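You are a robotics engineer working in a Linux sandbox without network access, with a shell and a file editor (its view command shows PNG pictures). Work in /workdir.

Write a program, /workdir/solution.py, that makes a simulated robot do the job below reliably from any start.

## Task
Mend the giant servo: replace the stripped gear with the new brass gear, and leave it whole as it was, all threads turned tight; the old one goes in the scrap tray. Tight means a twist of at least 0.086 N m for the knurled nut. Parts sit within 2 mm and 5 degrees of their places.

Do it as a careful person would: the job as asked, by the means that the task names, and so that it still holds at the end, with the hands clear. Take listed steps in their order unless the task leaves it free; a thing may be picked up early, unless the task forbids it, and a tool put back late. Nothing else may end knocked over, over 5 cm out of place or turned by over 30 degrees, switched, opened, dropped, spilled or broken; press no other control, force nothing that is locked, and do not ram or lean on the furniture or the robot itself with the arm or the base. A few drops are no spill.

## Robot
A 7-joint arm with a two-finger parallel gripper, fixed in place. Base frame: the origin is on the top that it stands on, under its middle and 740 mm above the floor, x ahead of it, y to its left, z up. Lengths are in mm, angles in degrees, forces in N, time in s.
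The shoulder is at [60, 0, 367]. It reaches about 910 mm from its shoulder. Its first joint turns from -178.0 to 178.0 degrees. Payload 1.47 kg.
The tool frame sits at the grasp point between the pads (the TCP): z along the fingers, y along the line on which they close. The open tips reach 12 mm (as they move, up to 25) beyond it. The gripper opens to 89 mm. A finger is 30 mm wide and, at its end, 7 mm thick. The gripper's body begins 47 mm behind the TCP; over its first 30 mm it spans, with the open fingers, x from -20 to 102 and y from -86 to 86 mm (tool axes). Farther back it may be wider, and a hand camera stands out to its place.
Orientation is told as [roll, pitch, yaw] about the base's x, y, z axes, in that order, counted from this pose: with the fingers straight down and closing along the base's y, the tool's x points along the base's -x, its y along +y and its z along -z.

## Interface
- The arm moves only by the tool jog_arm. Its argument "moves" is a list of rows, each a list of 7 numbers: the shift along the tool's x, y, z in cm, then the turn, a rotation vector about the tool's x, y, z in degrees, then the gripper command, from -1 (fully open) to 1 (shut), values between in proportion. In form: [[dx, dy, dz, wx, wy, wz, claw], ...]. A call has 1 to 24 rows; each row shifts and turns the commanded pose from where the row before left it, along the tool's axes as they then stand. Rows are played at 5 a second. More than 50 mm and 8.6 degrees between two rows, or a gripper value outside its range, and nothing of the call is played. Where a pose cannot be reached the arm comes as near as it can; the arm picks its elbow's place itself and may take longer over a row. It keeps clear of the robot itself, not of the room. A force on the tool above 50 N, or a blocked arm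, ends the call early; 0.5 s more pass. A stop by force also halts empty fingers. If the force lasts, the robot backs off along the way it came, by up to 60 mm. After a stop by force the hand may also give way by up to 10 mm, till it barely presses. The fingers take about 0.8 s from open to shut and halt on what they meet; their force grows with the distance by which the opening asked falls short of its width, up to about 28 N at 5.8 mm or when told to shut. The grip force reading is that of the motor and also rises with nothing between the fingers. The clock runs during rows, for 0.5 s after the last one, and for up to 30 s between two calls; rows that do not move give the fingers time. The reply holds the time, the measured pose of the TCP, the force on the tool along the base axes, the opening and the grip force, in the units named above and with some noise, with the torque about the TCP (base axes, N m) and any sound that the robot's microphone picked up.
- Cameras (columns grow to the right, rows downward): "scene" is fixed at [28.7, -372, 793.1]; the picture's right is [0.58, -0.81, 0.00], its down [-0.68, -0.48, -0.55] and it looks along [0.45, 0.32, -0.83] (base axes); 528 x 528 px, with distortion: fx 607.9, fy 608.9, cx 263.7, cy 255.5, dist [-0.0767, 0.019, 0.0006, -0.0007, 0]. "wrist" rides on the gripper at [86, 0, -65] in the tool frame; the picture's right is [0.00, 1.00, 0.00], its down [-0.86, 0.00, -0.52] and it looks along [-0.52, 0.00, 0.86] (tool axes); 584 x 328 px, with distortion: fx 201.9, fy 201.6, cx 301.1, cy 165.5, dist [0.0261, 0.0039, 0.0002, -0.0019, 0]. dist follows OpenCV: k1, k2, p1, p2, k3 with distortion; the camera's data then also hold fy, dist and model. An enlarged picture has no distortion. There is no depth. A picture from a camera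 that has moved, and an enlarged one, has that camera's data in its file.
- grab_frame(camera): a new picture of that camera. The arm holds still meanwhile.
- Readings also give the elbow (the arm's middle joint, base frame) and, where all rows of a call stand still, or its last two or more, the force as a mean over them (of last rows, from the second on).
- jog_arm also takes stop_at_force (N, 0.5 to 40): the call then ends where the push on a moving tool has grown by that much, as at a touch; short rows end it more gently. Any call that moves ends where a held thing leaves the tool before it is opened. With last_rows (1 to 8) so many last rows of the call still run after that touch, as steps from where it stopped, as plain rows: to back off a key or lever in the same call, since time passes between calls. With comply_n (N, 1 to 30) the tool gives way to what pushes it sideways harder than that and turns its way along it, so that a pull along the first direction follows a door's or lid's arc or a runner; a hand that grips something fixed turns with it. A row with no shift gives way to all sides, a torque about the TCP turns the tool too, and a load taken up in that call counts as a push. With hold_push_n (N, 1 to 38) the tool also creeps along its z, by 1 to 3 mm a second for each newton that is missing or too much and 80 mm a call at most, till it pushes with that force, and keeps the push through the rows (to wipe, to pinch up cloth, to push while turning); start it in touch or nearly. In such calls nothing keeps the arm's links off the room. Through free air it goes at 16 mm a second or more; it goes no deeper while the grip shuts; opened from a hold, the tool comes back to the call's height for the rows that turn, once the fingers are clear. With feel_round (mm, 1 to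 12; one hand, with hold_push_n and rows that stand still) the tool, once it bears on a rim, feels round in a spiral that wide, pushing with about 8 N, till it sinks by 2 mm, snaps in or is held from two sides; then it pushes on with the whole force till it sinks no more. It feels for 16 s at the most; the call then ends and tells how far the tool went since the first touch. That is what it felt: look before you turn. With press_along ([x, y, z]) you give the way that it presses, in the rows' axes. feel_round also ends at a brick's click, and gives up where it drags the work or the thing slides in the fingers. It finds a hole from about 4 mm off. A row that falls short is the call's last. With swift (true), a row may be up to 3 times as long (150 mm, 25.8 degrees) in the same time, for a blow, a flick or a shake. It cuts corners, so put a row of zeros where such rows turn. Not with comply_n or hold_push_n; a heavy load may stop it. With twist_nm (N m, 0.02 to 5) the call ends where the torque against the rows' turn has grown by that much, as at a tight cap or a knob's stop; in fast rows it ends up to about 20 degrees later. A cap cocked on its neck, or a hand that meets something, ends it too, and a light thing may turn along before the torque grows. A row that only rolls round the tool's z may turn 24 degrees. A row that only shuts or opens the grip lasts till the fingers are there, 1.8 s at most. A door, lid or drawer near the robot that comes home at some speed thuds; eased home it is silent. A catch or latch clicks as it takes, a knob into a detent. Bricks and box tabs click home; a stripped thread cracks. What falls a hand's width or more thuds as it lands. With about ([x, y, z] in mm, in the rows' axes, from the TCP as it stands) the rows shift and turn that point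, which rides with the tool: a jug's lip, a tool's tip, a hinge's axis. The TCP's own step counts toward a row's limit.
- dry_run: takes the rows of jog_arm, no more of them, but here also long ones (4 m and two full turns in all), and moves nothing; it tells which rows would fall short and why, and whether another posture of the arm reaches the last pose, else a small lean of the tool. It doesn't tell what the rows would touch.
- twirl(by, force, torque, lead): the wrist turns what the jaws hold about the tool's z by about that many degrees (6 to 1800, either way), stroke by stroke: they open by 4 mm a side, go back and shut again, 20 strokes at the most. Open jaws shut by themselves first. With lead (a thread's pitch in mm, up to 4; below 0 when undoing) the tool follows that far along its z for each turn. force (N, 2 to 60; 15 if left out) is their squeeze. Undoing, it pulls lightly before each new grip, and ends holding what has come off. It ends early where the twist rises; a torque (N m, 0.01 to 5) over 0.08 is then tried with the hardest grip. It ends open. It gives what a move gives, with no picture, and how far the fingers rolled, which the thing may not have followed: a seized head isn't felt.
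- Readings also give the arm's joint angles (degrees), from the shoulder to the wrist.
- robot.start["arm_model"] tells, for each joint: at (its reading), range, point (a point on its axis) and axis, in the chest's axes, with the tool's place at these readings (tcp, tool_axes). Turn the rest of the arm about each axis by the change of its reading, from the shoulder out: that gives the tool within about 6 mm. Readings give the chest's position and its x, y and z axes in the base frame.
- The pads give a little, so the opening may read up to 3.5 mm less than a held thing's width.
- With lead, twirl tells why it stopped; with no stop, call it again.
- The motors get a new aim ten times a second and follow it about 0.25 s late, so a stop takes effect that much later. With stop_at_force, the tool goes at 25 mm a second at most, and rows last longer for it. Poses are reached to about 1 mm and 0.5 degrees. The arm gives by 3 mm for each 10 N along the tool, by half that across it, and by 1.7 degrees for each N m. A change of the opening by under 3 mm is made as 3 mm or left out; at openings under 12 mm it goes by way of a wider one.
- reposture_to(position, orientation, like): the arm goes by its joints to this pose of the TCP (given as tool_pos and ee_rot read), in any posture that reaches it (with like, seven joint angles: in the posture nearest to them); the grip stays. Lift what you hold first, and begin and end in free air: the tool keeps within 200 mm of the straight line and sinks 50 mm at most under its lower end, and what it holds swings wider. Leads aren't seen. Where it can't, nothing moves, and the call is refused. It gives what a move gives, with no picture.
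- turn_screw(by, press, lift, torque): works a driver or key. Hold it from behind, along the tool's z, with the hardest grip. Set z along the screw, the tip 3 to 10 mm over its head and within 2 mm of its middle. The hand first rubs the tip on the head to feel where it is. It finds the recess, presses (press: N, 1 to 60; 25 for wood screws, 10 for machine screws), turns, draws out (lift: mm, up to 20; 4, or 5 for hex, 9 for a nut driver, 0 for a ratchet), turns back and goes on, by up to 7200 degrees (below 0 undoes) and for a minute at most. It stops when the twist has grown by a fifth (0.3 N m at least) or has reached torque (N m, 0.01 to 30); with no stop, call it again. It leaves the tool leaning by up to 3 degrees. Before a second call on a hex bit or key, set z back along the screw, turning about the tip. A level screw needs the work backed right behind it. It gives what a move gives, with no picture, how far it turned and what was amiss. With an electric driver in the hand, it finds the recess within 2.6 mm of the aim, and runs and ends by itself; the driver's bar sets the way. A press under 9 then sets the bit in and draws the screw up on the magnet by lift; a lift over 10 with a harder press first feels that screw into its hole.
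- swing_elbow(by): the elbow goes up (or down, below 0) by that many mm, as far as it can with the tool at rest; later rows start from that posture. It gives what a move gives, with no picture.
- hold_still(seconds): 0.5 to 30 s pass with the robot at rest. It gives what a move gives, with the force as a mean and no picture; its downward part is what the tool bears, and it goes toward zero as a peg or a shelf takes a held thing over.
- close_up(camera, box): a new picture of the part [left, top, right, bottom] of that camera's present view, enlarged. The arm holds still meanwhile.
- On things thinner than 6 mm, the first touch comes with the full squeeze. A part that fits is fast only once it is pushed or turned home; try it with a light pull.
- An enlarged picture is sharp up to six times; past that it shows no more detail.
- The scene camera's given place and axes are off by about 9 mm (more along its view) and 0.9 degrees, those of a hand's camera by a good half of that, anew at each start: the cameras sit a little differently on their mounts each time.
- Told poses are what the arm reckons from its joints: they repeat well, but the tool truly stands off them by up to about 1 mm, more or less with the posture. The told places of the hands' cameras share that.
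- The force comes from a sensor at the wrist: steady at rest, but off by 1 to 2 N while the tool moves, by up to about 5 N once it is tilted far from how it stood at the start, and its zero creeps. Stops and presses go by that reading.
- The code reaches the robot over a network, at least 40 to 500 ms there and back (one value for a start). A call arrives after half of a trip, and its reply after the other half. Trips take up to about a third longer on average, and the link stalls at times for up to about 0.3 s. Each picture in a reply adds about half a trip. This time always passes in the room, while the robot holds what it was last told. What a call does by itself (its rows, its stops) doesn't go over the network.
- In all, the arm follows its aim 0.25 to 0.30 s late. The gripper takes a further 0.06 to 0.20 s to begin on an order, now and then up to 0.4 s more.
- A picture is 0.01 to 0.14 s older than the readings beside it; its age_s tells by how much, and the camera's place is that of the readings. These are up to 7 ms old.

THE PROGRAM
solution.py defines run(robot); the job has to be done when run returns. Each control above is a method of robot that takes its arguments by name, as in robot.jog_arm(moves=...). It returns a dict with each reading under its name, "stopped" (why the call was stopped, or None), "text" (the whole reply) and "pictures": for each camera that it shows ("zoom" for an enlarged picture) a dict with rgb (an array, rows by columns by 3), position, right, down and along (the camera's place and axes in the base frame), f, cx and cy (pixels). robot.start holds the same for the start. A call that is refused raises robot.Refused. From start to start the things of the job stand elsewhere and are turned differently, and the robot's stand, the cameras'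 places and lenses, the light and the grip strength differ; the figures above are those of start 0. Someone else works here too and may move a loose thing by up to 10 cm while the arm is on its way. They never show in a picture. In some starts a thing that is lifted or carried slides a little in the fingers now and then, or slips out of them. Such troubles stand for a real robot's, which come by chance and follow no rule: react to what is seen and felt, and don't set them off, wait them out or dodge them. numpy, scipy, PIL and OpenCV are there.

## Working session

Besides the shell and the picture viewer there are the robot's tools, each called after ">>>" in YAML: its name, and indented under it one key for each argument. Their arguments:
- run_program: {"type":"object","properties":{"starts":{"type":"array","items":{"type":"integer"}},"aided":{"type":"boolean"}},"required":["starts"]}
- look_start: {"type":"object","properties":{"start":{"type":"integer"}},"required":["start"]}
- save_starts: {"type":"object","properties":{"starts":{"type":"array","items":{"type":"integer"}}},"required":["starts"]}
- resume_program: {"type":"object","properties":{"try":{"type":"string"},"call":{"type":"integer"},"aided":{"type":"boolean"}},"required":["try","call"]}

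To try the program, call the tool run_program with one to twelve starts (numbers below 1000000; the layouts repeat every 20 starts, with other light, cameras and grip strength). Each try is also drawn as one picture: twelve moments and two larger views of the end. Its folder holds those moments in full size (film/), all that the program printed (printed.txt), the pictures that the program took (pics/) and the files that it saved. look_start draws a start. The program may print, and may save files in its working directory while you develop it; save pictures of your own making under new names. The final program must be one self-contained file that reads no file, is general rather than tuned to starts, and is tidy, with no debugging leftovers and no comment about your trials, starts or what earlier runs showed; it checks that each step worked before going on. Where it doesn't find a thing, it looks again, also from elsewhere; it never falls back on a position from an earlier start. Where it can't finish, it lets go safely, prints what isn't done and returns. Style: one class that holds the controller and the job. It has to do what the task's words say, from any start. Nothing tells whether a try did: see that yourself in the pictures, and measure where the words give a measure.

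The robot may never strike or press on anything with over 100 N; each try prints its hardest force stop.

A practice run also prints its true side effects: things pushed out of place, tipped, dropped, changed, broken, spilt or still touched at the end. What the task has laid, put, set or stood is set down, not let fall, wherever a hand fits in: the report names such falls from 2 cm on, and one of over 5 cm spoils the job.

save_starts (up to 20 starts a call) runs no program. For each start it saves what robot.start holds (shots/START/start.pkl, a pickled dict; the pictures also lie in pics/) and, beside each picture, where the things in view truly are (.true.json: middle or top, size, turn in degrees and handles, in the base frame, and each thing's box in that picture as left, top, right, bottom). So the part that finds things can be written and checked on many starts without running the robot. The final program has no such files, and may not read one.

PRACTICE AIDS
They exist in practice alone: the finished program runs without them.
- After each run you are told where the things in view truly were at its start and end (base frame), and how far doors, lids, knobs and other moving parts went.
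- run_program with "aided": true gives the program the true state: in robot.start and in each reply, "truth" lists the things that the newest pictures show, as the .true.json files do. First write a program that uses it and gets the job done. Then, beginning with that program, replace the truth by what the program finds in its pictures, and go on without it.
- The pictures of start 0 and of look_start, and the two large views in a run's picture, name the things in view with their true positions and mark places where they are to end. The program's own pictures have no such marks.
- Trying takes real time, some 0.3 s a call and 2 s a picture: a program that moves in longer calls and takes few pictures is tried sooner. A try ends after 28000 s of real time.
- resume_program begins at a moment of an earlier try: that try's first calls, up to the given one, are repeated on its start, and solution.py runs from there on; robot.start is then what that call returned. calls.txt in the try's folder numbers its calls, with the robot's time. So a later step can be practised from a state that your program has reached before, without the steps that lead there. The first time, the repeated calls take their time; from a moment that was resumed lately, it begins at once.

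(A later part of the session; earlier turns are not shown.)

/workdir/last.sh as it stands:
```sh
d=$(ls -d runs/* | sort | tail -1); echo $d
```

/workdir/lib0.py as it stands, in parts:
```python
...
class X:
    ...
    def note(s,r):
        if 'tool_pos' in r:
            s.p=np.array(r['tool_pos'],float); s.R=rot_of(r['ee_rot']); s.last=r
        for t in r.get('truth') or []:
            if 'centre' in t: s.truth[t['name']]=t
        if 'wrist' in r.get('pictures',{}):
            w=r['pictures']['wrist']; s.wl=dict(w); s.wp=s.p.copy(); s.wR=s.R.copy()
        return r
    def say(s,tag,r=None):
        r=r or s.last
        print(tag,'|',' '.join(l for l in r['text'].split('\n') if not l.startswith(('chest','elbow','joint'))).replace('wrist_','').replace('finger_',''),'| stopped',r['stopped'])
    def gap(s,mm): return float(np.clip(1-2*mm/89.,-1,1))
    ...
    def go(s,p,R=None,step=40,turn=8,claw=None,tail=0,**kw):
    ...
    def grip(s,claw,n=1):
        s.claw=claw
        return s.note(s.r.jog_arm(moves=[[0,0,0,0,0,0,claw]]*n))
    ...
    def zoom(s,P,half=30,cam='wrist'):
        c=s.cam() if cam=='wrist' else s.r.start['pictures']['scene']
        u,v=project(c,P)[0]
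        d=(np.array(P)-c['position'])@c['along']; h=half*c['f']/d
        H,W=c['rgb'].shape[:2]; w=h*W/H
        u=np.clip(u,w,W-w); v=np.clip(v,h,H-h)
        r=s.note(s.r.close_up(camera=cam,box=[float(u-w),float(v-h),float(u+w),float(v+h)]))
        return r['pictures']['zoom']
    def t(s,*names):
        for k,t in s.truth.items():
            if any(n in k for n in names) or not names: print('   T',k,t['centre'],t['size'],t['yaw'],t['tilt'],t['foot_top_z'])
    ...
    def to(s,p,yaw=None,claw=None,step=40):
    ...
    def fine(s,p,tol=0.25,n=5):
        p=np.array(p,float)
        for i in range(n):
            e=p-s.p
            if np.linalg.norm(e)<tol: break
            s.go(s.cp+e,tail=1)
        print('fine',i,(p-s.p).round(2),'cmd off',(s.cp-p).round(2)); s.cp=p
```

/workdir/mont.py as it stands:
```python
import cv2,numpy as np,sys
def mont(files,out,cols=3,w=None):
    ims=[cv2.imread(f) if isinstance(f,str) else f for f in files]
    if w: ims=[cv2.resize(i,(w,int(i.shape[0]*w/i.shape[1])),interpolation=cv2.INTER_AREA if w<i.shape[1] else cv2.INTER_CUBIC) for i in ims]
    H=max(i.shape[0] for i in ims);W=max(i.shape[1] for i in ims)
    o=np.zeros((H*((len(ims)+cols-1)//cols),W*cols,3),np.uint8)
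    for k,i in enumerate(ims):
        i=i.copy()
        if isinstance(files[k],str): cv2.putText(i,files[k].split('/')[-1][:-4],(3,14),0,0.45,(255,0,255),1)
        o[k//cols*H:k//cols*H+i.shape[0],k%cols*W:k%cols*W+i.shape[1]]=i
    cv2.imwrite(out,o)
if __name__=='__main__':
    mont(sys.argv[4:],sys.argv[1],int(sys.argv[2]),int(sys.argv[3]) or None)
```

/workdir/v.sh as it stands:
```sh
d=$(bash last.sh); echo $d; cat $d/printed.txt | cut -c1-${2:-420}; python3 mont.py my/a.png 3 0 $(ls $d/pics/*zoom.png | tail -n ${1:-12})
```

```bash
cd /workdir; bash v.sh 12 250
```

```text
runs/008_start12
a | time: 228.8 tool_pos: [464.3, -202.6, 140.1] ee_rot: [-0.1, 0.0, 89.8] force: [0.4, 0.2, -0.1] torque: [-0.03, 0.05, 0.0] gap: 49.9 force: 0.1 | stopped None
horn | time: 231.5 tool_pos: [464.5, -202.1, 99.1] ee_rot: [0.0, 0.0, 90.0] force: [0.5, 0.0, -0.3] mean force: [0.43, 0.08, -0.31] torque: [0.0, 0.07, 0.01] gap: 49.9 force: 0.0 | stopped None
grip | time: 233.7 tool_pos: [464.1, -202.1, 99.1] ee_rot: [0.0, 0.0, 90.0] force: [-1.2, 0.0, 0.2] mean force: [-0.52, 0.19, 0.01] torque: [0.01, 0.08, 0.01] gap: 31.9 force: 27.8 | stopped None
up | time: 235.4 tool_pos: [464.0, -202.0, 101.0] ee_rot: [0.0, 0.0, 90.0] force: [-0.2, 0.1, -0.7] mean force: [-0.56, 0.22, -0.68] torque: [0.01, 0.08, 0.0] gap: 31.9 force: 27.6 | stopped None
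   T round servo horn [465.0, -202.0, 80.0] [32.0, 32.0, 8.0] 0.0 2 [76.0, 85.0]
up | time: 236.7 tool_pos: [463.9, -202.1, 102.0] ee_rot: [0.0, 0.0, 90.0] force: [0.4, 0.1, -0.6] mean force: [0.19, 0.13, -0.49] torque: [0.01, 0.07, 0.0] gap: 31.9 force: 27.9 | stopped None
   T round servo horn [465.0, -202.0, 81.0] [32.0, 32.0, 8.0] 0.0 2 [77.0, 86.0]
up | time: 238.1 tool_pos: [463.9, -202.3, 104.3] ee_rot: [0.0, 0.0, 90.0] force: [0.2, 0.1, -0.6] mean force: [0.33, 0.21, -0.52] torque: [-0.01, 0.02, 0.0] gap: 31.9 force: 27.7 | stopped None
   T round servo horn [465.0, -202.0, 83.0] [32.0, 32.0, 8.0] 0.0 2 [79.0, 88.0]
up | time: 239.4 tool_pos: [463.7, -202.2, 104.9] ee_rot: [0.0, 0.0, 90.0] force: [0.1, 0.1, -0.5] mean force: [0.31, 0.05, -0.57] torque: [-0.01, 0.01, -0.01] gap: 31.9 force: 28.7 | stopped None
   T round servo horn [465.0, -202.0, 84.0] [32.0, 32.0, 8.0] 0.0 2 [80.0, 89.0]
up | time: 240.7 tool_pos: [464.0, -202.2, 106.9] ee_rot: [0.0, 0.0, 90.0] force: [0.3, 0.0, -0.3] mean force: [0.28, 0.09, -0.49] torque: [0.0, 0.04, 0.0] gap: 31.9 force: 28.0 | stopped None
   T round servo horn [465.0, -202.0, 86.0] [32.0, 32.0, 8.0] 0.0 2 [82.0, 91.0]
up | time: 242.1 tool_pos: [463.8, -202.2, 107.7] ee_rot: [0.0, 0.0, 90.0] force: [0.2, 0.0, -0.3] mean force: [0.29, 0.02, -0.35] torque: [0.0, 0.05, 0.0] gap: 31.9 force: 28.2 | stopped None
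   T round servo horn [465.0, -202.0, 87.0] [32.0, 32.0, 8.0] 0.0 2 [83.0, 92.0]
up | time: 243.4 tool_pos: [464.0, -202.2, 109.6] ee_rot: [0.0, 0.0, 90.0] force: [0.2, 0.2, -0.4] mean force: [0.18, 0.13, -0.46] torque: [-0.03, 0.03, 0.0] gap: 31.9 force: 27.7 | stopped None
   T round servo horn [465.0, -202.0, 89.0] [32.0, 32.0, 8.0] 0.0 2 [85.0, 94.0]
up | time: 245.2 tool_pos: [463.9, -202.0, 134.8] ee_rot: [0.0, 0.0, 90.0] force: [0.3, -0.1, -0.4] torque: [0.02, 0.05, 0.0] gap: 31.9 force: 27.4 | stopped None
   T round servo horn [465.0, -202.0, 114.0] [32.0, 32.0, 8.0] 0.0 2 [109.0, 118.0]
   T gear cover [480.0, -202.0, 60.0] [64.0, 33.0, 27.0] 0.0 0 [46.0, 73.0]
   T output gear [464.0, -202.0, 65.0] [25.0, 24.0, 31.0] 0.0 0 [49.0, 80.0]
touch | time: 251.6 tool_pos: [620.6, -289.8, 24.9] ee_rot: [0.0, 0.0, 90.0] force: [0.4, 0.2, -0.3] torque: [-0.01, 0.04, 0.0] gap: 31.9 force: 27.9 stopped in row 10: the force on the tool changed by as much as was asked; the commanded pose now lie
   T round servo horn [621.0, -290.0, 4.0] [32.0, 32.0, 8.0] 0.0 2 [0.0, 9.0]
open | time: 253.2 tool_pos: [620.6, -289.8, 24.9] ee_rot: [0.0, 0.0, 90.0] force: [0.3, -0.1, -0.2] mean force: [0.26, 0.02, -0.34] torque: [0.02, 0.05, 0.01] gap: 49.6 force: 0.1 | stopped None
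   T round servo horn [621.0, -290.0, 4.0] [32.0, 32.0, 8.0] 0.0 0 [0.0, 8.0]
cover | time: 281.2 tool_pos: [483.7, -201.6, 82.1] ee_rot: [-0.1, 0.1, 179.9] force: [0.5, 0.0, -0.3] mean force: [0.6, 0.06, -0.4] torque: [0.0, 0.07, 0.01] gap: 54.8 force: 0.1 | stopped None
grip | time: 283.2 tool_pos: [483.7, -201.2, 82.1] ee_rot: [-0.1, 0.1, -180.0] force: [-1.9, 1.8, 1.0] mean force: [-0.78, 0.97, 0.52] torque: [-0.05, 0.02, 0.0] gap: 32.8 force: 27.3 | stopped None
up | time: 284.5 tool_pos: [483.7, -201.2, 82.1] ee_rot: [-0.1, 0.1, -180.0] force: [-1.6, 1.9, -2.1] mean force: [-1.25, 1.78, -1.94] torque: [-0.03, 0.01, 0.0] gap: 32.8 force: 27.9 | stopped None
   T gear cover [480.0, -202.0, 60.0] [64.0, 33.0, 27.0] 0.0 0 [46.0, 73.0]
up | time: 285.9 tool_pos: [484.0, -201.7, 84.8] ee_rot: [-0.2, 0.1, -180.0] force: [0.1, 0.7, -0.6] mean force: [-0.07, 1.0, -0.77] torque: [0.03, 0.09, 0.01] gap: 32.8 force: 27.9 heard: pop | stopped None
   T gear cover [480.0, -202.0, 62.0] [64.0, 33.0, 27.0] 0.0 0 [49.0, 76.0]
up | time: 287.2 tool_pos: [483.9, -201.5, 87.0] ee_rot: [-0.1, 0.1, -180.0] force: [0.6, 0.1, -0.5] mean force: [0.52, 0.02, -0.41] torque: [-0.01, 0.09, 0.0] gap: 32.8 force: 26.9 | stopped None
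   T gear cover [480.0, -202.0, 64.0] [64.0, 33.0, 27.0] 0.0 0 [51.0, 78.0]
up | time: 288.6 tool_pos: [484.0, -201.5, 87.9] ee_rot: [-0.1, 0.1, -180.0] force: [0.4, -0.1, -0.4] mean force: [0.49, 0.05, -0.45] torque: [0.01, 0.05, 0.01] gap: 32.8 force: 28.0 | stopped None
   T gear cover [480.0, -202.0, 65.0] [64.0, 33.0, 27.0] 0.0 0 [52.0, 79.0]
up | time: 289.9 tool_pos: [483.9, -201.3, 89.8] ee_rot: [-0.1, 0.1, -180.0] force: [0.6, 0.1, -0.2] mean force: [0.46, 0.07, -0.46] torque: [-0.01, 0.1, -0.01] gap: 32.8 force: 27.5 | stopped None
   T gear cover [480.0, -202.0, 67.0] [64.0, 33.0, 27.0] 0.0 0 [54.0, 81.0]
up | time: 292.6 tool_pos: [483.7, -202.1, 140.1] ee_rot: [-0.1, 0.1, -180.0] force: [0.6, 0.1, -0.3] torque: [0.0, 0.1, 0.01] gap: 32.8 force: 27.9 | stopped None
   T brass gear [424.0, -286.0, 8.0] [21.0, 20.0, 16.0] -145.0 0 [0.0, 16.0]
   T gear cover [480.0, -203.0, 118.0] [64.0, 33.0, 27.0] 0.0 0 [104.0, 131.0]
   T output gear [464.0, -202.0, 65.0] [25.0, 24.0, 31.0] 0.0 0 [49.0, 80.0]
touch | time: 298.1 tool_pos: [559.9, -119.8, 36.2] ee_rot: [-0.1, 0.1, -180.0] force: [1.0, 0.2, 0.5] torque: [-0.02, 0.13, 0.02] gap: 32.8 force: 27.9 stopped in row 10: the force on the tool changed by as much as was asked; the commanded pose now 
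   T gear cover [556.0, -121.0, 14.0] [64.0, 33.0, 27.0] 0.0 0 [0.0, 27.0]
open | time: 299.6 tool_pos: [559.9, -119.8, 36.1] ee_rot: [-0.1, 0.1, -180.0] force: [0.8, 0.2, -0.2] mean force: [0.68, 0.22, -0.01] torque: [-0.03, 0.12, 0.01] gap: 55.1 force: 0.1 | stopped None
   T gear cover [556.0, -121.0, 14.0] [64.0, 33.0, 27.0] 0.0 0 [0.0, 27.0]
   T brass gear [424.0, -286.0, 8.0] [21.0, 20.0, 16.0] -145.0 0 [0.0, 16.0]
   T round servo horn [621.0, -290.0, 4.0] [32.0, 32.0, 8.0] 0.0 0 [0.0, 8.0]
   T gear cover [556.0, -121.0, 14.0] [64.0, 33.0, 27.0] 0.0 0 [0.0, 27.0]
   T knurled nut [560.0, -291.0, 6.0] [16.0, 16.0, 11.0] 112.0 0 [0.0, 11.0]
   T small battery light [780.0, -182.0, 50.0] [89.0, 70.0, 100.0] 98.0 0 [0.0, 100.0]
   T scrap tray [480.0, -2.0, 13.0] [110.0, 85.0, 25.0] 0.0 0 [0.0, 25.0]
   T pin board [270.0, -192.0, 9.0] [170.0, 50.0, 17.0] 0.0 0 [0.0, 17.0]
   T output gear [464.0, -202.0, 65.0] [25.0, 24.0, 31.0] 0.0 0 [49.0, 80.0]
   T leaflet [511.0, 167.0, 133.0] [420.0, 193.0, 265.0] 3.0 0 [0.0, 265.0]
   T motor gear [496.0, -202.0, 54.0] [22.0, 21.0, 10.0] 0.0 0 [49.0, 59.0]
   T stripped gear [481.0, -202.0, 57.0] [21.0, 20.0, 16.0] 0.0 0 [49.0, 65.0]
```

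View /workdir/my/a.png

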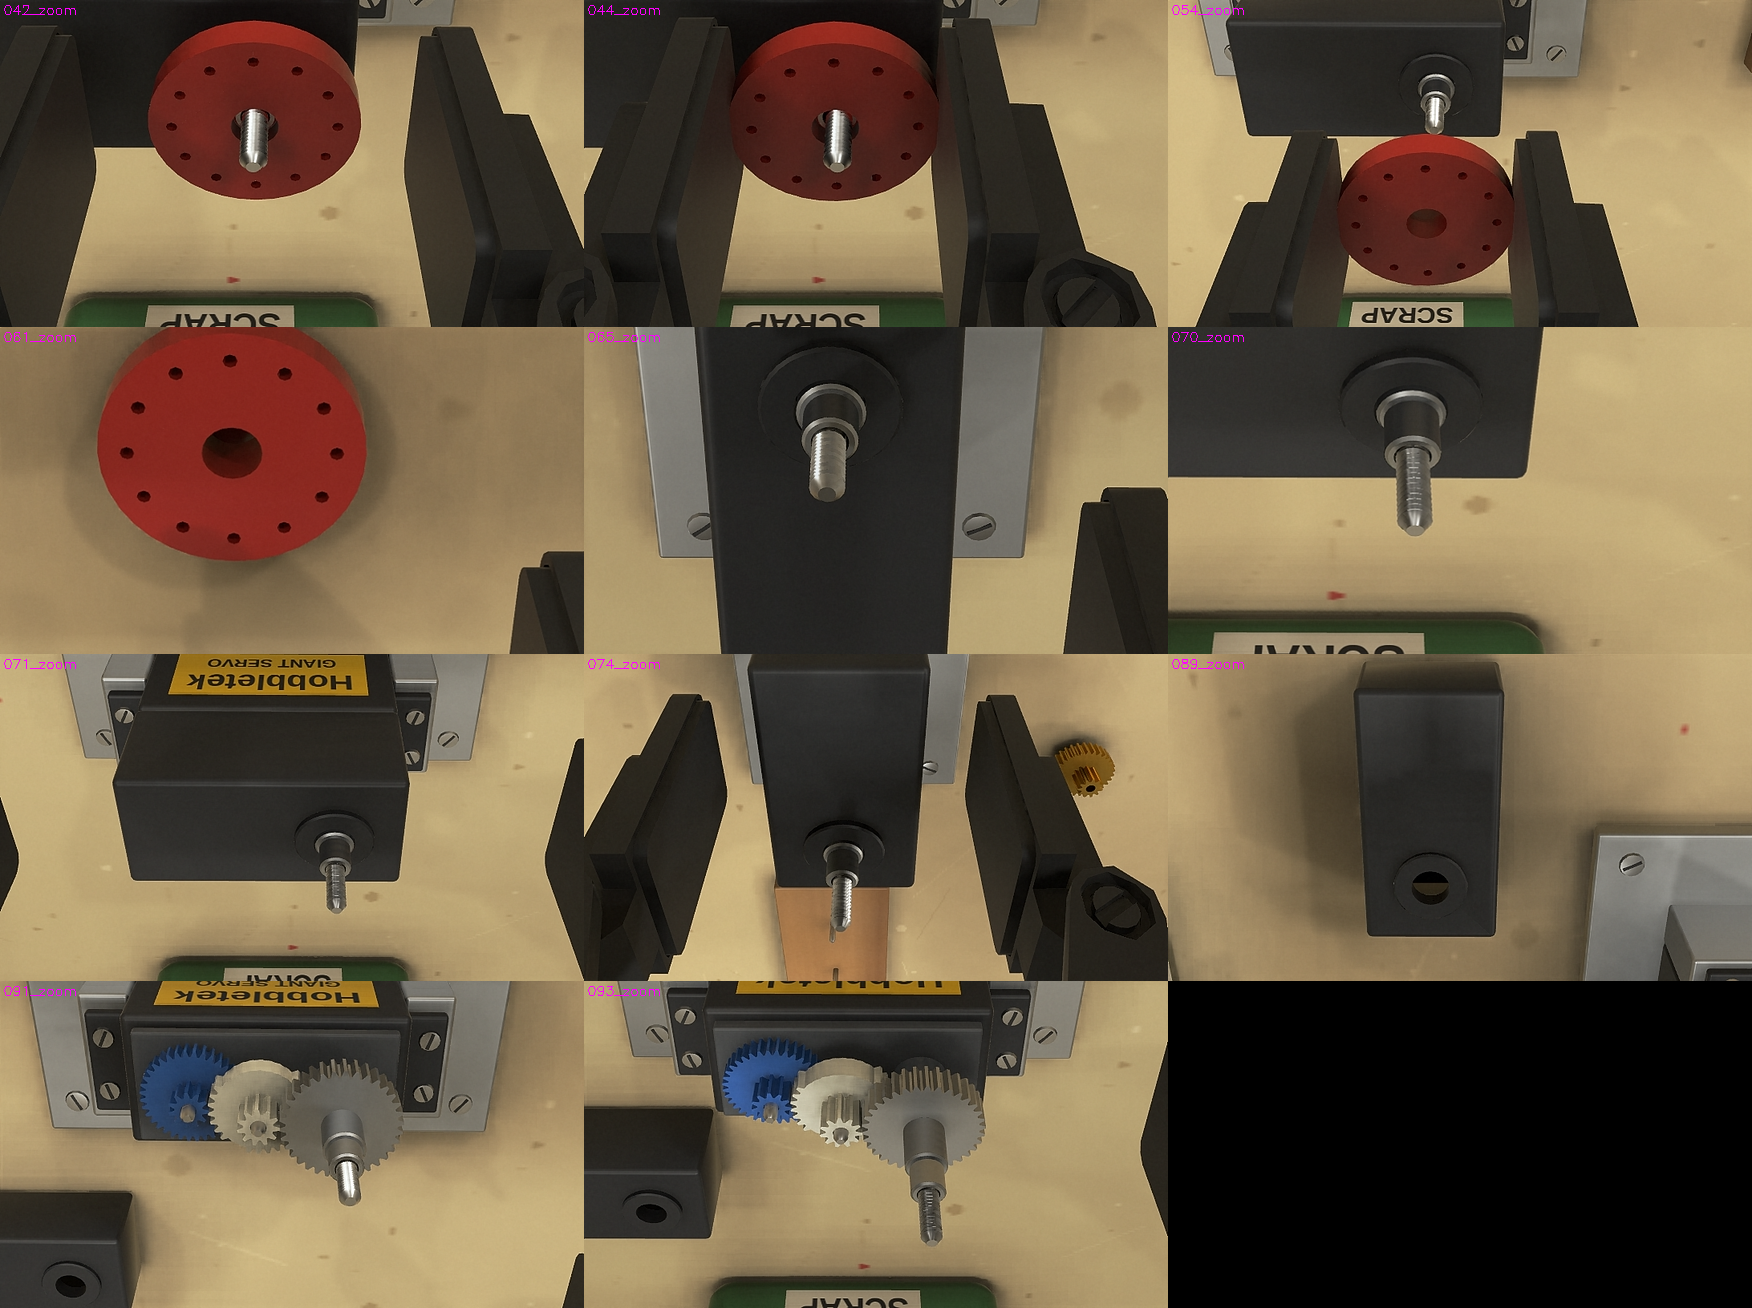

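```bash
cd /workdir; tail -1 runs/008_start12/calls.txt; python3 - <<'E'
s=open('lib0.py').read()
s=s.replace("'| stopped',r['stopped'])","'| STOP' if r['stopped'] else '')").replace(".replace('finger_','')",".replace('finger_','').replace('; the commanded pose now lies on the row\\'s line, as far along as the tool got','').replace('the force on the tool changed by as much as was asked','force')")
open('lib0.py','w').write(s)
E
cat > e3.py <<'E'
def run(robot):
    x=X(robot); T=x.truth
    x.to([464,-202,130],180,claw=x.gap(40)); x.go([464,-202,100]); x.go([464,-202,85.3],step=5,stop_at_force=4,tail=2); x.fine([464.2,-202,85.3]); x.say('out')
    x.zoom([464,-202,68],20)
    x.grip(1,3); x.say('grip')
    for i in range(2):
        x.go(x.cp+[0,0,2],tail=2); x.say('up'); x.t('outp')
    x.go(x.cp+[0,0,50],step=5,stop_at_force=10); x.say('up'); x.t('outp')
    x.zoom(x.p-[0,0,20],22)
    x.go([620,-200,140]); x.go([620,-200,50]); x.go([620,-200,20],step=2,stop_at_force=2); x.say('touch'); x.t('outp')
    x.grip(x.gap(40),2); x.say('open'); x.go([620,-200,70]); x.go([660,-200,60]); x.zoom([620,-200,15],22); x.t('outp')
    x.go([620,-200,130]); x.to([481,-242,110],90,claw=-1); x.zoom([481,-202,58],22)
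    x.to([481,-202,130],180,claw=x.gap(34)); x.go([481,-202,95]); x.go([481,-202,80],step=5,stop_at_force=4,tail=2); x.fine([480.6,-202,80]); x.say('old')
    x.zoom([481,-202,60],20)
    x.grip(1,3); x.say('grip')
    for i in range(2):
        x.go(x.cp+[0,0,2],tail=2); x.say('up'); x.t('strip','motor')
    x.go(x.cp+[0,0,50],step=5,stop_at_force=10); x.say('up'); x.t('strip','motor')
    x.zoom(x.p-[0,0,20],22)
    x.to([480,-10,130],90); x.go([480,-10,50]); x.go([480,-10,20],step=2,stop_at_force=2); x.say('touch'); x.t('strip')
    x.grip(x.gap(34),2); x.go([480,-10,130]); x.zoom([480,-10,10],40)
    x.to([481,-242,110],90,claw=-1); x.zoom([481,-202,58],22)
    x.to([424,-286,130],180,claw=x.gap(34)); x.go([424,-286,50]); x.go([424,-286,30],step=5,stop_at_force=4,tail=2); x.fine([424,-286,30]); x.say('new')
    x.grip(1,3); x.say('grip'); x.zoom(x.p-[0,0,20],22)
    x.go([424,-286,130]); x.go([480.6,-202,130]); x.go([480.6,-202,102]); x.fine([480.6,-202,102]); x.zoom(x.p-[0,0,28],22); x.t('brass')
E
cat lib0.py e3.py > solution.py
```

```text
77 306.3 s close_up
```

>>> resume_program:
  try: "008_start12"
  call: 77
  aided: true

```text
start 12: the program ran to its end; ended at 397 s after 65 calls; force stops 0; side effects: giant new is still touched; picture: runs/009_start12/film.png
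truly, at the start (base frame, mm): brass gear middle [424.0, -286.0, 8.0], turned -145.0 degrees; round servo horn middle [464.0, -202.0, 78.0], turned 0.0 degrees; gear cover middle [480.0, -202.0, 60.0], turned 0.0 degrees; knurled nut middle [464.0, -202.0, 87.0], turned 0.0 degrees; scrap tray top [480.0, -2.0, 4.0], turned 0.0 degrees; pin board middle [270.0, -192.0, 9.0], turned 0.0 degrees; scrap tray middle [480.0, -2.0, 13.0], turned 0.0 degrees
truly, at the end (base frame, mm): motor gear middle [496.0, -202.0, 54.0], turned 0.0 degrees; brass gear middle [481.0, -203.0, 81.0], turned -144.0 degrees; output gear middle [621.0, -202.0, 16.0], turned 0.0 degrees; round servo horn middle [621.0, -290.0, 4.0], turned 0.0 degrees; gear cover middle [556.0, -121.0, 14.0], turned 0.0 degrees; knurled nut middle [560.0, -291.0, 6.0], turned 112.0 degrees; stripped gear middle [482.0, -11.0, 12.0], turned -90.0 degrees; scrap tray top [480.0, -2.0, 4.0], turned 0.0 degrees; scrap tray middle [480.0, -2.0, 13.0], turned 0.0 degrees; pin board middle [270.0, -192.0, 9.0], turned 0.0 degrees; small battery light middle [780.0, -182.0, 50.0], turned 98.0 degrees; leaflet middle [511.0, 167.0, 133.0], turned 3.0 degrees
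: 24.1 force: 28.2 stopped in row 9: force | STOP
   T output gear [621.0, -201.0, 16.0] [25.0, 24.0, 31.0] 0.0 0 [0.0, 31.0]
open | time: 333.5 tool_pos: [620.2, -200.8, 36.1] ee_rot: [0.1, 0.0, 179.9] force: [0.6, 0.0, 0.1] mean force: [0.72, 0.17, 0.06] torque: [0.01, 0.1, 0.01] gap: 40.0 force: 0.0 
   T output gear [621.0, -202.0, 16.0] [25.0, 24.0, 31.0] 0.0 0 [0.0, 31.0]
fine 4 [0.1 0.  0. ] cmd off [ 0.6 -0.2 -0.6]
old | time: 351.3 tool_pos: [480.5, -202.0, 80.0] ee_rot: [0.0, 0.0, 179.8] force: [0.7, 0.0, 0.0] torque: [0.0, 0.1, 0.0] gap: 33.9 force: 0.1 
grip | time: 353.4 tool_pos: [480.6, -201.5, 80.0] ee_rot: [-0.2, 0.0, 179.8] force: [-0.2, 2.5, 0.2] mean force: [0.15, 1.49, 0.16] torque: [0.03, 0.11, 0.0] gap: 20.3 force: 28.3 
up | time: 354.7 tool_pos: [480.7, -201.6, 81.3] ee_rot: [-0.2, -0.1, 179.8] force: [-0.9, 2.3, -1.0] mean force: [-0.77, 2.17, -0.88] torque: [0.05, 0.1, -0.01] gap: 20.3 force: 27.6 
   T motor gear [496.0, -202.0, 54.0] [22.0, 21.0, 10.0] 0.0 0 [49.0, 59.0]
   T stripped gear [481.0, -202.0, 59.0] [21.0, 20.0, 16.0] 0.0 0 [50.0, 67.0]
up | time: 356.0 tool_pos: [480.7, -201.7, 82.6] ee_rot: [-0.2, -0.1, 179.8] force: [-1.0, 2.5, -0.9] mean force: [-0.92, 2.34, -1.04] torque: [0.02, 0.1, 0.0] gap: 20.3 force: 28.1 
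   T motor gear [496.0, -202.0, 54.0] [22.0, 21.0, 10.0] 0.0 0 [49.0, 59.0]
   T stripped gear [481.0, -202.0, 60.0] [21.0, 20.0, 16.0] 0.0 0 [52.0, 68.0]
up | time: 358.8 tool_pos: [480.6, -202.8, 133.2] ee_rot: [0.0, 0.0, 179.8] force: [0.6, 0.1, -0.2] torque: [0.0, 0.1, 0.0] gap: 20.3 force: 27.6 
   T motor gear [496.0, -202.0, 54.0] [22.0, 21.0, 10.0] 0.0 0 [49.0, 59.0]
   T stripped gear [481.0, -203.0, 111.0] [21.0, 20.0, 16.0] 0.0 0 [102.0, 119.0]
touch | time: 366.2 tool_pos: [480.8, -10.5, 34.6] ee_rot: [0.1, 0.0, 89.8] force: [0.7, 0.0, 0.4] torque: [-0.01, 0.09, 0.0] gap: 20.3 force: 28.3 stopped in row 10: force | STOP
   T stripped gear [482.0, -11.0, 12.0] [21.0, 20.0, 16.0] -90.0 0 [4.0, 20.0]
fine 4 [-0.1 -0.7  0.7] cmd off [-0.3  0.3 -1.2]
new | time: 385.2 tool_pos: [424.1, -285.3, 29.3] ee_rot: [0.1, 0.1, -179.8] force: [0.4, 0.1, 0.0] torque: [-0.01, 0.06, 0.0] gap: 34.5 force: 0.1 
grip | time: 387.0 tool_pos: [424.1, -285.3, 29.5] ee_rot: [0.1, 0.1, -179.8] force: [0.4, 0.2, 0.4] mean force: [0.36, 0.13, 0.3] torque: [-0.02, 0.08, 0.0] gap: 20.3 force: 28.1 
fine 4 [0.2 0.6 0.2] cmd off [-0.4 -0.5  0.2]
   T brass gear [481.0, -203.0, 81.0] [21.0, 20.0, 16.0] -144.0 0 [73.0, 89.0]
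```

```bash
cd /workdir; bash v.sh 12 250
```

```text
runs/009_start12
fine 4 [0.7 0.3 0.1] cmd off [-0.4 -0.6 -0.8]
out | time: 318.4 tool_pos: [463.5, -202.3, 85.2] ee_rot: [0.1, 0.0, 179.9] force: [0.7, 0.2, -0.2] torque: [-0.02, 0.1, 0.01] gap: 40.0 force: 0.1 
grip | time: 320.5 tool_pos: [463.4, -201.4, 85.3] ee_rot: [0.0, 0.0, 180.0] force: [-0.1, 2.6, 0.7] mean force: [0.32, 1.59, 0.27] torque: [0.02, 0.1, 0.01] gap: 24.1 force: 28.0 
up | time: 321.9 tool_pos: [463.5, -201.7, 86.4] ee_rot: [0.0, 0.0, -180.0] force: [0.3, 3.0, -1.2] mean force: [0.41, 3.08, -1.21] torque: [0.05, 0.06, 0.0] gap: 24.1 force: 28.6 
   T output gear [464.0, -202.0, 66.0] [25.0, 24.0, 31.0] 0.0 0 [50.0, 81.0]
up | time: 323.2 tool_pos: [463.6, -201.6, 88.6] ee_rot: [0.0, 0.0, -180.0] force: [0.1, 3.2, -1.5] mean force: [-0.1, 3.11, -1.32] torque: [0.08, 0.1, 0.01] gap: 24.1 force: 28.2 
   T output gear [464.0, -202.0, 68.0] [25.0, 24.0, 31.0] 0.0 0 [52.0, 83.0]
up | time: 326.2 tool_pos: [463.7, -202.7, 139.0] ee_rot: [0.2, 0.0, 179.9] force: [0.6, 0.1, -0.3] torque: [-0.02, 0.09, 0.0] gap: 24.1 force: 27.7 
   T output gear [464.0, -203.0, 118.0] [25.0, 24.0, 31.0] 0.0 0 [103.0, 134.0]
touch | time: 331.9 tool_pos: [620.2, -200.7, 36.1] ee_rot: [0.1, 0.0, 179.9] force: [0.6, 0.3, 0.4] torque: [-0.01, 0.09, 0.01] gap: 24.1 force: 28.2 stopped in row 9: force | STOP
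   T output gear [621.0, -201.0, 16.0] [25.0, 24.0, 31.0] 0.0 0 [0.0, 31.0]
open | time: 333.5 tool_pos: [620.2, -200.8, 36.1] ee_rot: [0.1, 0.0, 179.9] force: [0.6, 0.0, 0.1] mean force: [0.72, 0.17, 0.06] torque: [0.01, 0.1, 0.01] gap: 40.0 force: 0.0 
   T output gear [621.0, -202.0, 16.0] [25.0, 24.0, 31.0] 0.0 0 [0.0, 31.0]
fine 4 [0.1 0.  0. ] cmd off [ 0.6 -0.2 -0.6]
old | time: 351.3 tool_pos: [480.5, -202.0, 80.0] ee_rot: [0.0, 0.0, 179.8] force: [0.7, 0.0, 0.0] torque: [0.0, 0.1, 0.0] gap: 33.9 force: 0.1 
grip | time: 353.4 tool_pos: [480.6, -201.5, 80.0] ee_rot: [-0.2, 0.0, 179.8] force: [-0.2, 2.5, 0.2] mean force: [0.15, 1.49, 0.16] torque: [0.03, 0.11, 0.0] gap: 20.3 force: 28.3 
up | time: 354.7 tool_pos: [480.7, -201.6, 81.3] ee_rot: [-0.2, -0.1, 179.8] force: [-0.9, 2.3, -1.0] mean force: [-0.77, 2.17, -0.88] torque: [0.05, 0.1, -0.01] gap: 20.3 force: 27.6 
   T motor gear [496.0, -202.0, 54.0] [22.0, 21.0, 10.0] 0.0 0 [49.0, 59.0]
   T stripped gear [481.0, -202.0, 59.0] [21.0, 20.0, 16.0] 0.0 0 [50.0, 67.0]
up | time: 356.0 tool_pos: [480.7, -201.7, 82.6] ee_rot: [-0.2, -0.1, 179.8] force: [-1.0, 2.5, -0.9] mean force: [-0.92, 2.34, -1.04] torque: [0.02, 0.1, 0.0] gap: 20.3 force: 28.1 
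   T motor gear [496.0, -202.0, 54.0] [22.0, 21.0, 10.0] 0.0 0 [49.0, 59.0]
   T stripped gear [481.0, -202.0, 60.0] [21.0, 20.0, 16.0] 0.0 0 [52.0, 68.0]
up | time: 358.8 tool_pos: [480.6, -202.8, 133.2] ee_rot: [0.0, 0.0, 179.8] force: [0.6, 0.1, -0.2] torque: [0.0, 0.1, 0.0] gap: 20.3 force: 27.6 
   T motor gear [496.0, -202.0, 54.0] [22.0, 21.0, 10.0] 0.0 0 [49.0, 59.0]
   T stripped gear [481.0, -203.0, 111.0] [21.0, 20.0, 16.0] 0.0 0 [102.0, 119.0]
touch | time: 366.2 tool_pos: [480.8, -10.5, 34.6] ee_rot: [0.1, 0.0, 89.8] force: [0.7, 0.0, 0.4] torque: [-0.01, 0.09, 0.0] gap: 20.3 force: 28.3 stopped in row 10: force | STOP
   T stripped gear [482.0, -11.0, 12.0] [21.0, 20.0, 16.0] -90.0 0 [4.0, 20.0]
fine 4 [-0.1 -0.7  0.7] cmd off [-0.3  0.3 -1.2]
new | time: 385.2 tool_pos: [424.1, -285.3, 29.3] ee_rot: [0.1, 0.1, -179.8] force: [0.4, 0.1, 0.0] torque: [-0.01, 0.06, 0.0] gap: 34.5 force: 0.1 
grip | time: 387.0 tool_pos: [424.1, -285.3, 29.5] ee_rot: [0.1, 0.1, -179.8] force: [0.4, 0.2, 0.4] mean force: [0.36, 0.13, 0.3] torque: [-0.02, 0.08, 0.0] gap: 20.3 force: 28.1 
fine 4 [0.2 0.6 0.2] cmd off [-0.4 -0.5  0.2]
   T brass gear [481.0, -203.0, 81.0] [21.0, 20.0, 16.0] -144.0 0 [73.0, 89.0]
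```

View /workdir/my/a.png

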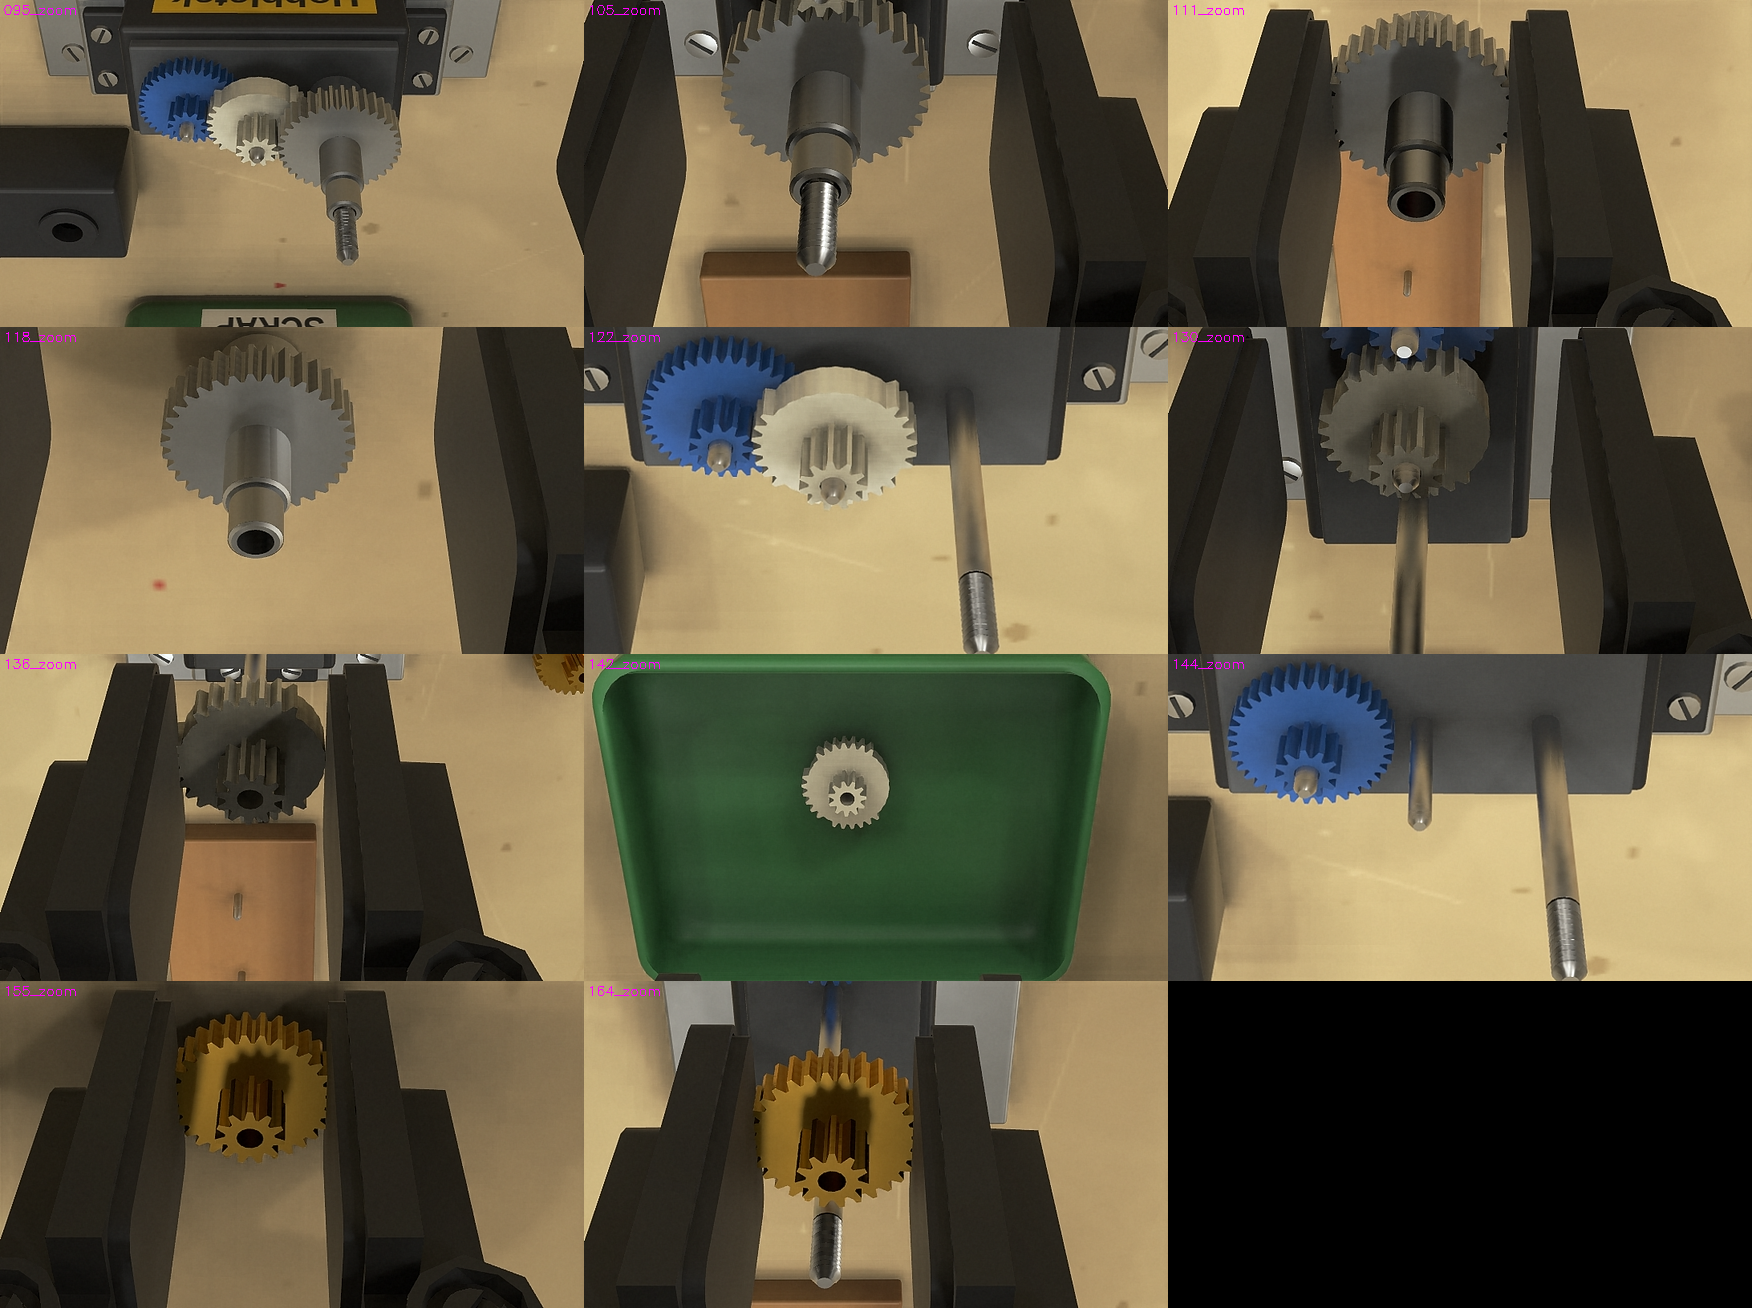

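```bash
cd /workdir; tail -1 runs/009_start12/calls.txt
cat > e3.py <<'E'
def run(robot):
    x=X(robot); T=x.truth
    p0=x.p.copy(); c=np.zeros(3)
    def st(d,n=1,tail=0):
        nonlocal c
        c=c+d; r=x.go(x.cp+d,step=max(np.linalg.norm(d)/n*1.0001,1e-6),tail=tail); print('cmd',c.round(2),'got',(x.p-p0).round(2),'err',(x.p-p0-c).round(2),r['ee_rot'],r['time'])
    for i in range(3): st(np.zeros(3))
    for ax in range(3):
        for sgn in (1,-1):
            for i in range(8): st(np.eye(3)[ax]*0.2*sgn)
    for i in range(3):
        x.note(robot.hold_still(seconds=2)); print((x.p-p0).round(2))
    for i in range(4):
        st(np.array([0,0,10.]),5,2); st(np.array([0,0,-10.]),5,2)
E
cat lib0.py e3.py > solution.py
```

```text
142 397.1 s close_up
```

>>> resume_program:
  try: "009_start12"
  call: 142
  aided: true

```text
start 12: the program ran to its end; ended at 472 s after 63 calls; force stops 0; side effects: giant new is still touched; picture: runs/010_start12/film.png
truly, at the start (base frame, mm): brass gear middle [424.0, -286.0, 8.0], turned -145.0 degrees; round servo horn middle [464.0, -202.0, 78.0], turned 0.0 degrees; gear cover middle [480.0, -202.0, 60.0], turned 0.0 degrees; knurled nut middle [464.0, -202.0, 87.0], turned 0.0 degrees; scrap tray top [480.0, -2.0, 4.0], turned 0.0 degrees; pin board middle [270.0, -192.0, 9.0], turned 0.0 degrees; scrap tray middle [480.0, -2.0, 13.0], turned 0.0 degrees
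truly, at the end (base frame, mm): motor gear middle [496.0, -202.0, 54.0], turned 0.0 degrees; brass gear middle [481.0, -203.0, 81.0], turned -144.0 degrees; output gear middle [621.0, -202.0, 16.0], turned 0.0 degrees; round servo horn middle [621.0, -290.0, 4.0], turned 0.0 degrees; gear cover middle [556.0, -121.0, 14.0], turned 0.0 degrees; knurled nut middle [560.0, -291.0, 6.0], turned 112.0 degrees; stripped gear middle [482.0, -11.0, 12.0], turned -90.0 degrees; scrap tray top [480.0, -2.0, 4.0], turned 0.0 degrees; scrap tray middle [480.0, -2.0, 13.0], turned 0.0 degrees; pin board middle [270.0, -192.0, 9.0], turned 0.0 degrees; small battery light middle [780.0, -182.0, 50.0], turned 98.0 degrees; leaflet middle [511.0, 167.0, 133.0], turned 3.0 degrees
-179.8] 426.1
cmd [0.  0.8 0. ] got [-0.1  1.4 -0.4] err [-0.1  0.6 -0.4] [0.2, 0.1, -179.8] 427.1
cmd [0.  0.6 0. ] got [-0.1  1.4 -0.4] err [-0.1  0.8 -0.4] [0.2, 0.1, -179.8] 428.0
cmd [0.  0.4 0. ] got [-0.1  1.4 -0.4] err [-0.1  1.  -0.4] [0.2, 0.1, -179.8] 428.9
cmd [0.  0.2 0. ] got [-0.1 -0.4 -0.6] err [-0.1 -0.6 -0.6] [0.1, 0.1, -179.9] 429.9
cmd [0. 0. 0.] got [-0.1 -0.2 -0.6] err [-0.1 -0.2 -0.6] [0.2, 0.1, -179.8] 430.8
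cmd [0.  0.  0.2] got [-0.1 -0.2 -0.6] err [-0.1 -0.2 -0.8] [0.2, 0.1, -179.8] 431.8
cmd [0.  0.  0.4] got [-0.1 -0.2 -0.6] err [-0.1 -0.2 -1. ] [0.2, 0.1, -179.8] 432.7
cmd [0.  0.  0.6] got [ 0.  -0.1  0.5] err [-0.  -0.1 -0.1] [0.2, 0.1, -179.8] 433.7
cmd [0.  0.  0.8] got [ 0.  -0.1  0.4] err [-0.  -0.1 -0.4] [0.2, 0.1, -179.8] 434.6
cmd [0. 0. 1.] got [ 0.  -0.1  0.4] err [-0.  -0.1 -0.6] [0.2, 0.1, -179.8] 435.6
cmd [0.  0.  1.2] got [ 0.  -0.1  0.4] err [-0.  -0.1 -0.8] [0.2, 0.1, -179.8] 436.5
cmd [0.  0.  1.4] got [-0.1 -0.1  1.5] err [-0.1 -0.1  0.1] [0.2, 0.1, -179.8] 437.5
cmd [0.  0.  1.6] got [-0.1 -0.1  1.3] err [-0.1 -0.1 -0.3] [0.2, 0.1, -179.8] 438.4
cmd [0.  0.  1.4] got [-0.1 -0.1  1.4] err [-0.1 -0.1  0. ] [0.2, 0.1, -179.8] 439.4
cmd [0.  0.  1.2] got [-0.1 -0.1  1.4] err [-0.1 -0.1  0.2] [0.2, 0.1, -179.8] 440.4
cmd [0. 0. 1.] got [-0.3 -0.1  0. ] err [-0.3 -0.1 -1. ] [0.1, 0.1, -179.8] 441.3
cmd [0.  0.  0.8] got [-0.2  0.   0.2] err [-0.2 -0.  -0.6] [0.2, 0.1, -179.8] 442.3
cmd [0.  0.  0.6] got [-0.2  0.   0.2] err [-0.2 -0.  -0.4] [0.2, 0.1, -179.8] 443.2
cmd [0.  0.  0.4] got [-0.2  0.   0.2] err [-0.2 -0.  -0.2] [0.2, 0.1, -179.8] 444.2
cmd [0.  0.  0.2] got [-0.2  0.   0.2] err [-0.2 -0.   0. ] [0.2, 0.1, -179.8] 445.1
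cmd [0. 0. 0.] got [-0.2  0.   0.2] err [-0.2 -0.   0.2] [0.2, 0.1, -179.8] 446.1
[-0.2  0.   0.2]
[-0.2  0.   0.2]
[-0.2  0.   0.2]
cmd [ 0.  0. 10.] got [-0.6  0.2  9.9] err [-0.6  0.2 -0.1] [0.2, 0.1, -179.8] 456.5
cmd [0. 0. 0.] got [ 0.1 -0.3 -0.2] err [ 0.1 -0.3 -0.2] [0.2, 0.1, -179.8] 458.7
cmd [ 0.  0. 10.] got [0.1 0.2 9.5] err [ 0.1  0.2 -0.5] [0.2, 0.1, -179.8] 460.9
cmd [0. 0. 0.] got [ 0.1  0.1 -0.2] err [ 0.1  0.1 -0.2] [0.2, 0.1, -179.8] 463.0
cmd [ 0.  0. 10.] got [0.2 0.  9.8] err [ 0.2 -0.  -0.2] [0.2, 0.1, -179.8] 465.2
cmd [0. 0. 0.] got [ 0.1  0.  -0.5] err [ 0.1 -0.  -0.5] [0.2, 0.1, -179.8] 467.3
cmd [ 0.  0. 10.] got [-0.1  0.1  9.5] err [-0.1  0.1 -0.5] [0.2, 0.1, -179.8] 469.4
cmd [0. 0. 0.] got [-0.2 -0.3 -0.1] err [-0.2 -0.3 -0.1] [0.2, 0.1, -179.8] 471.6
```

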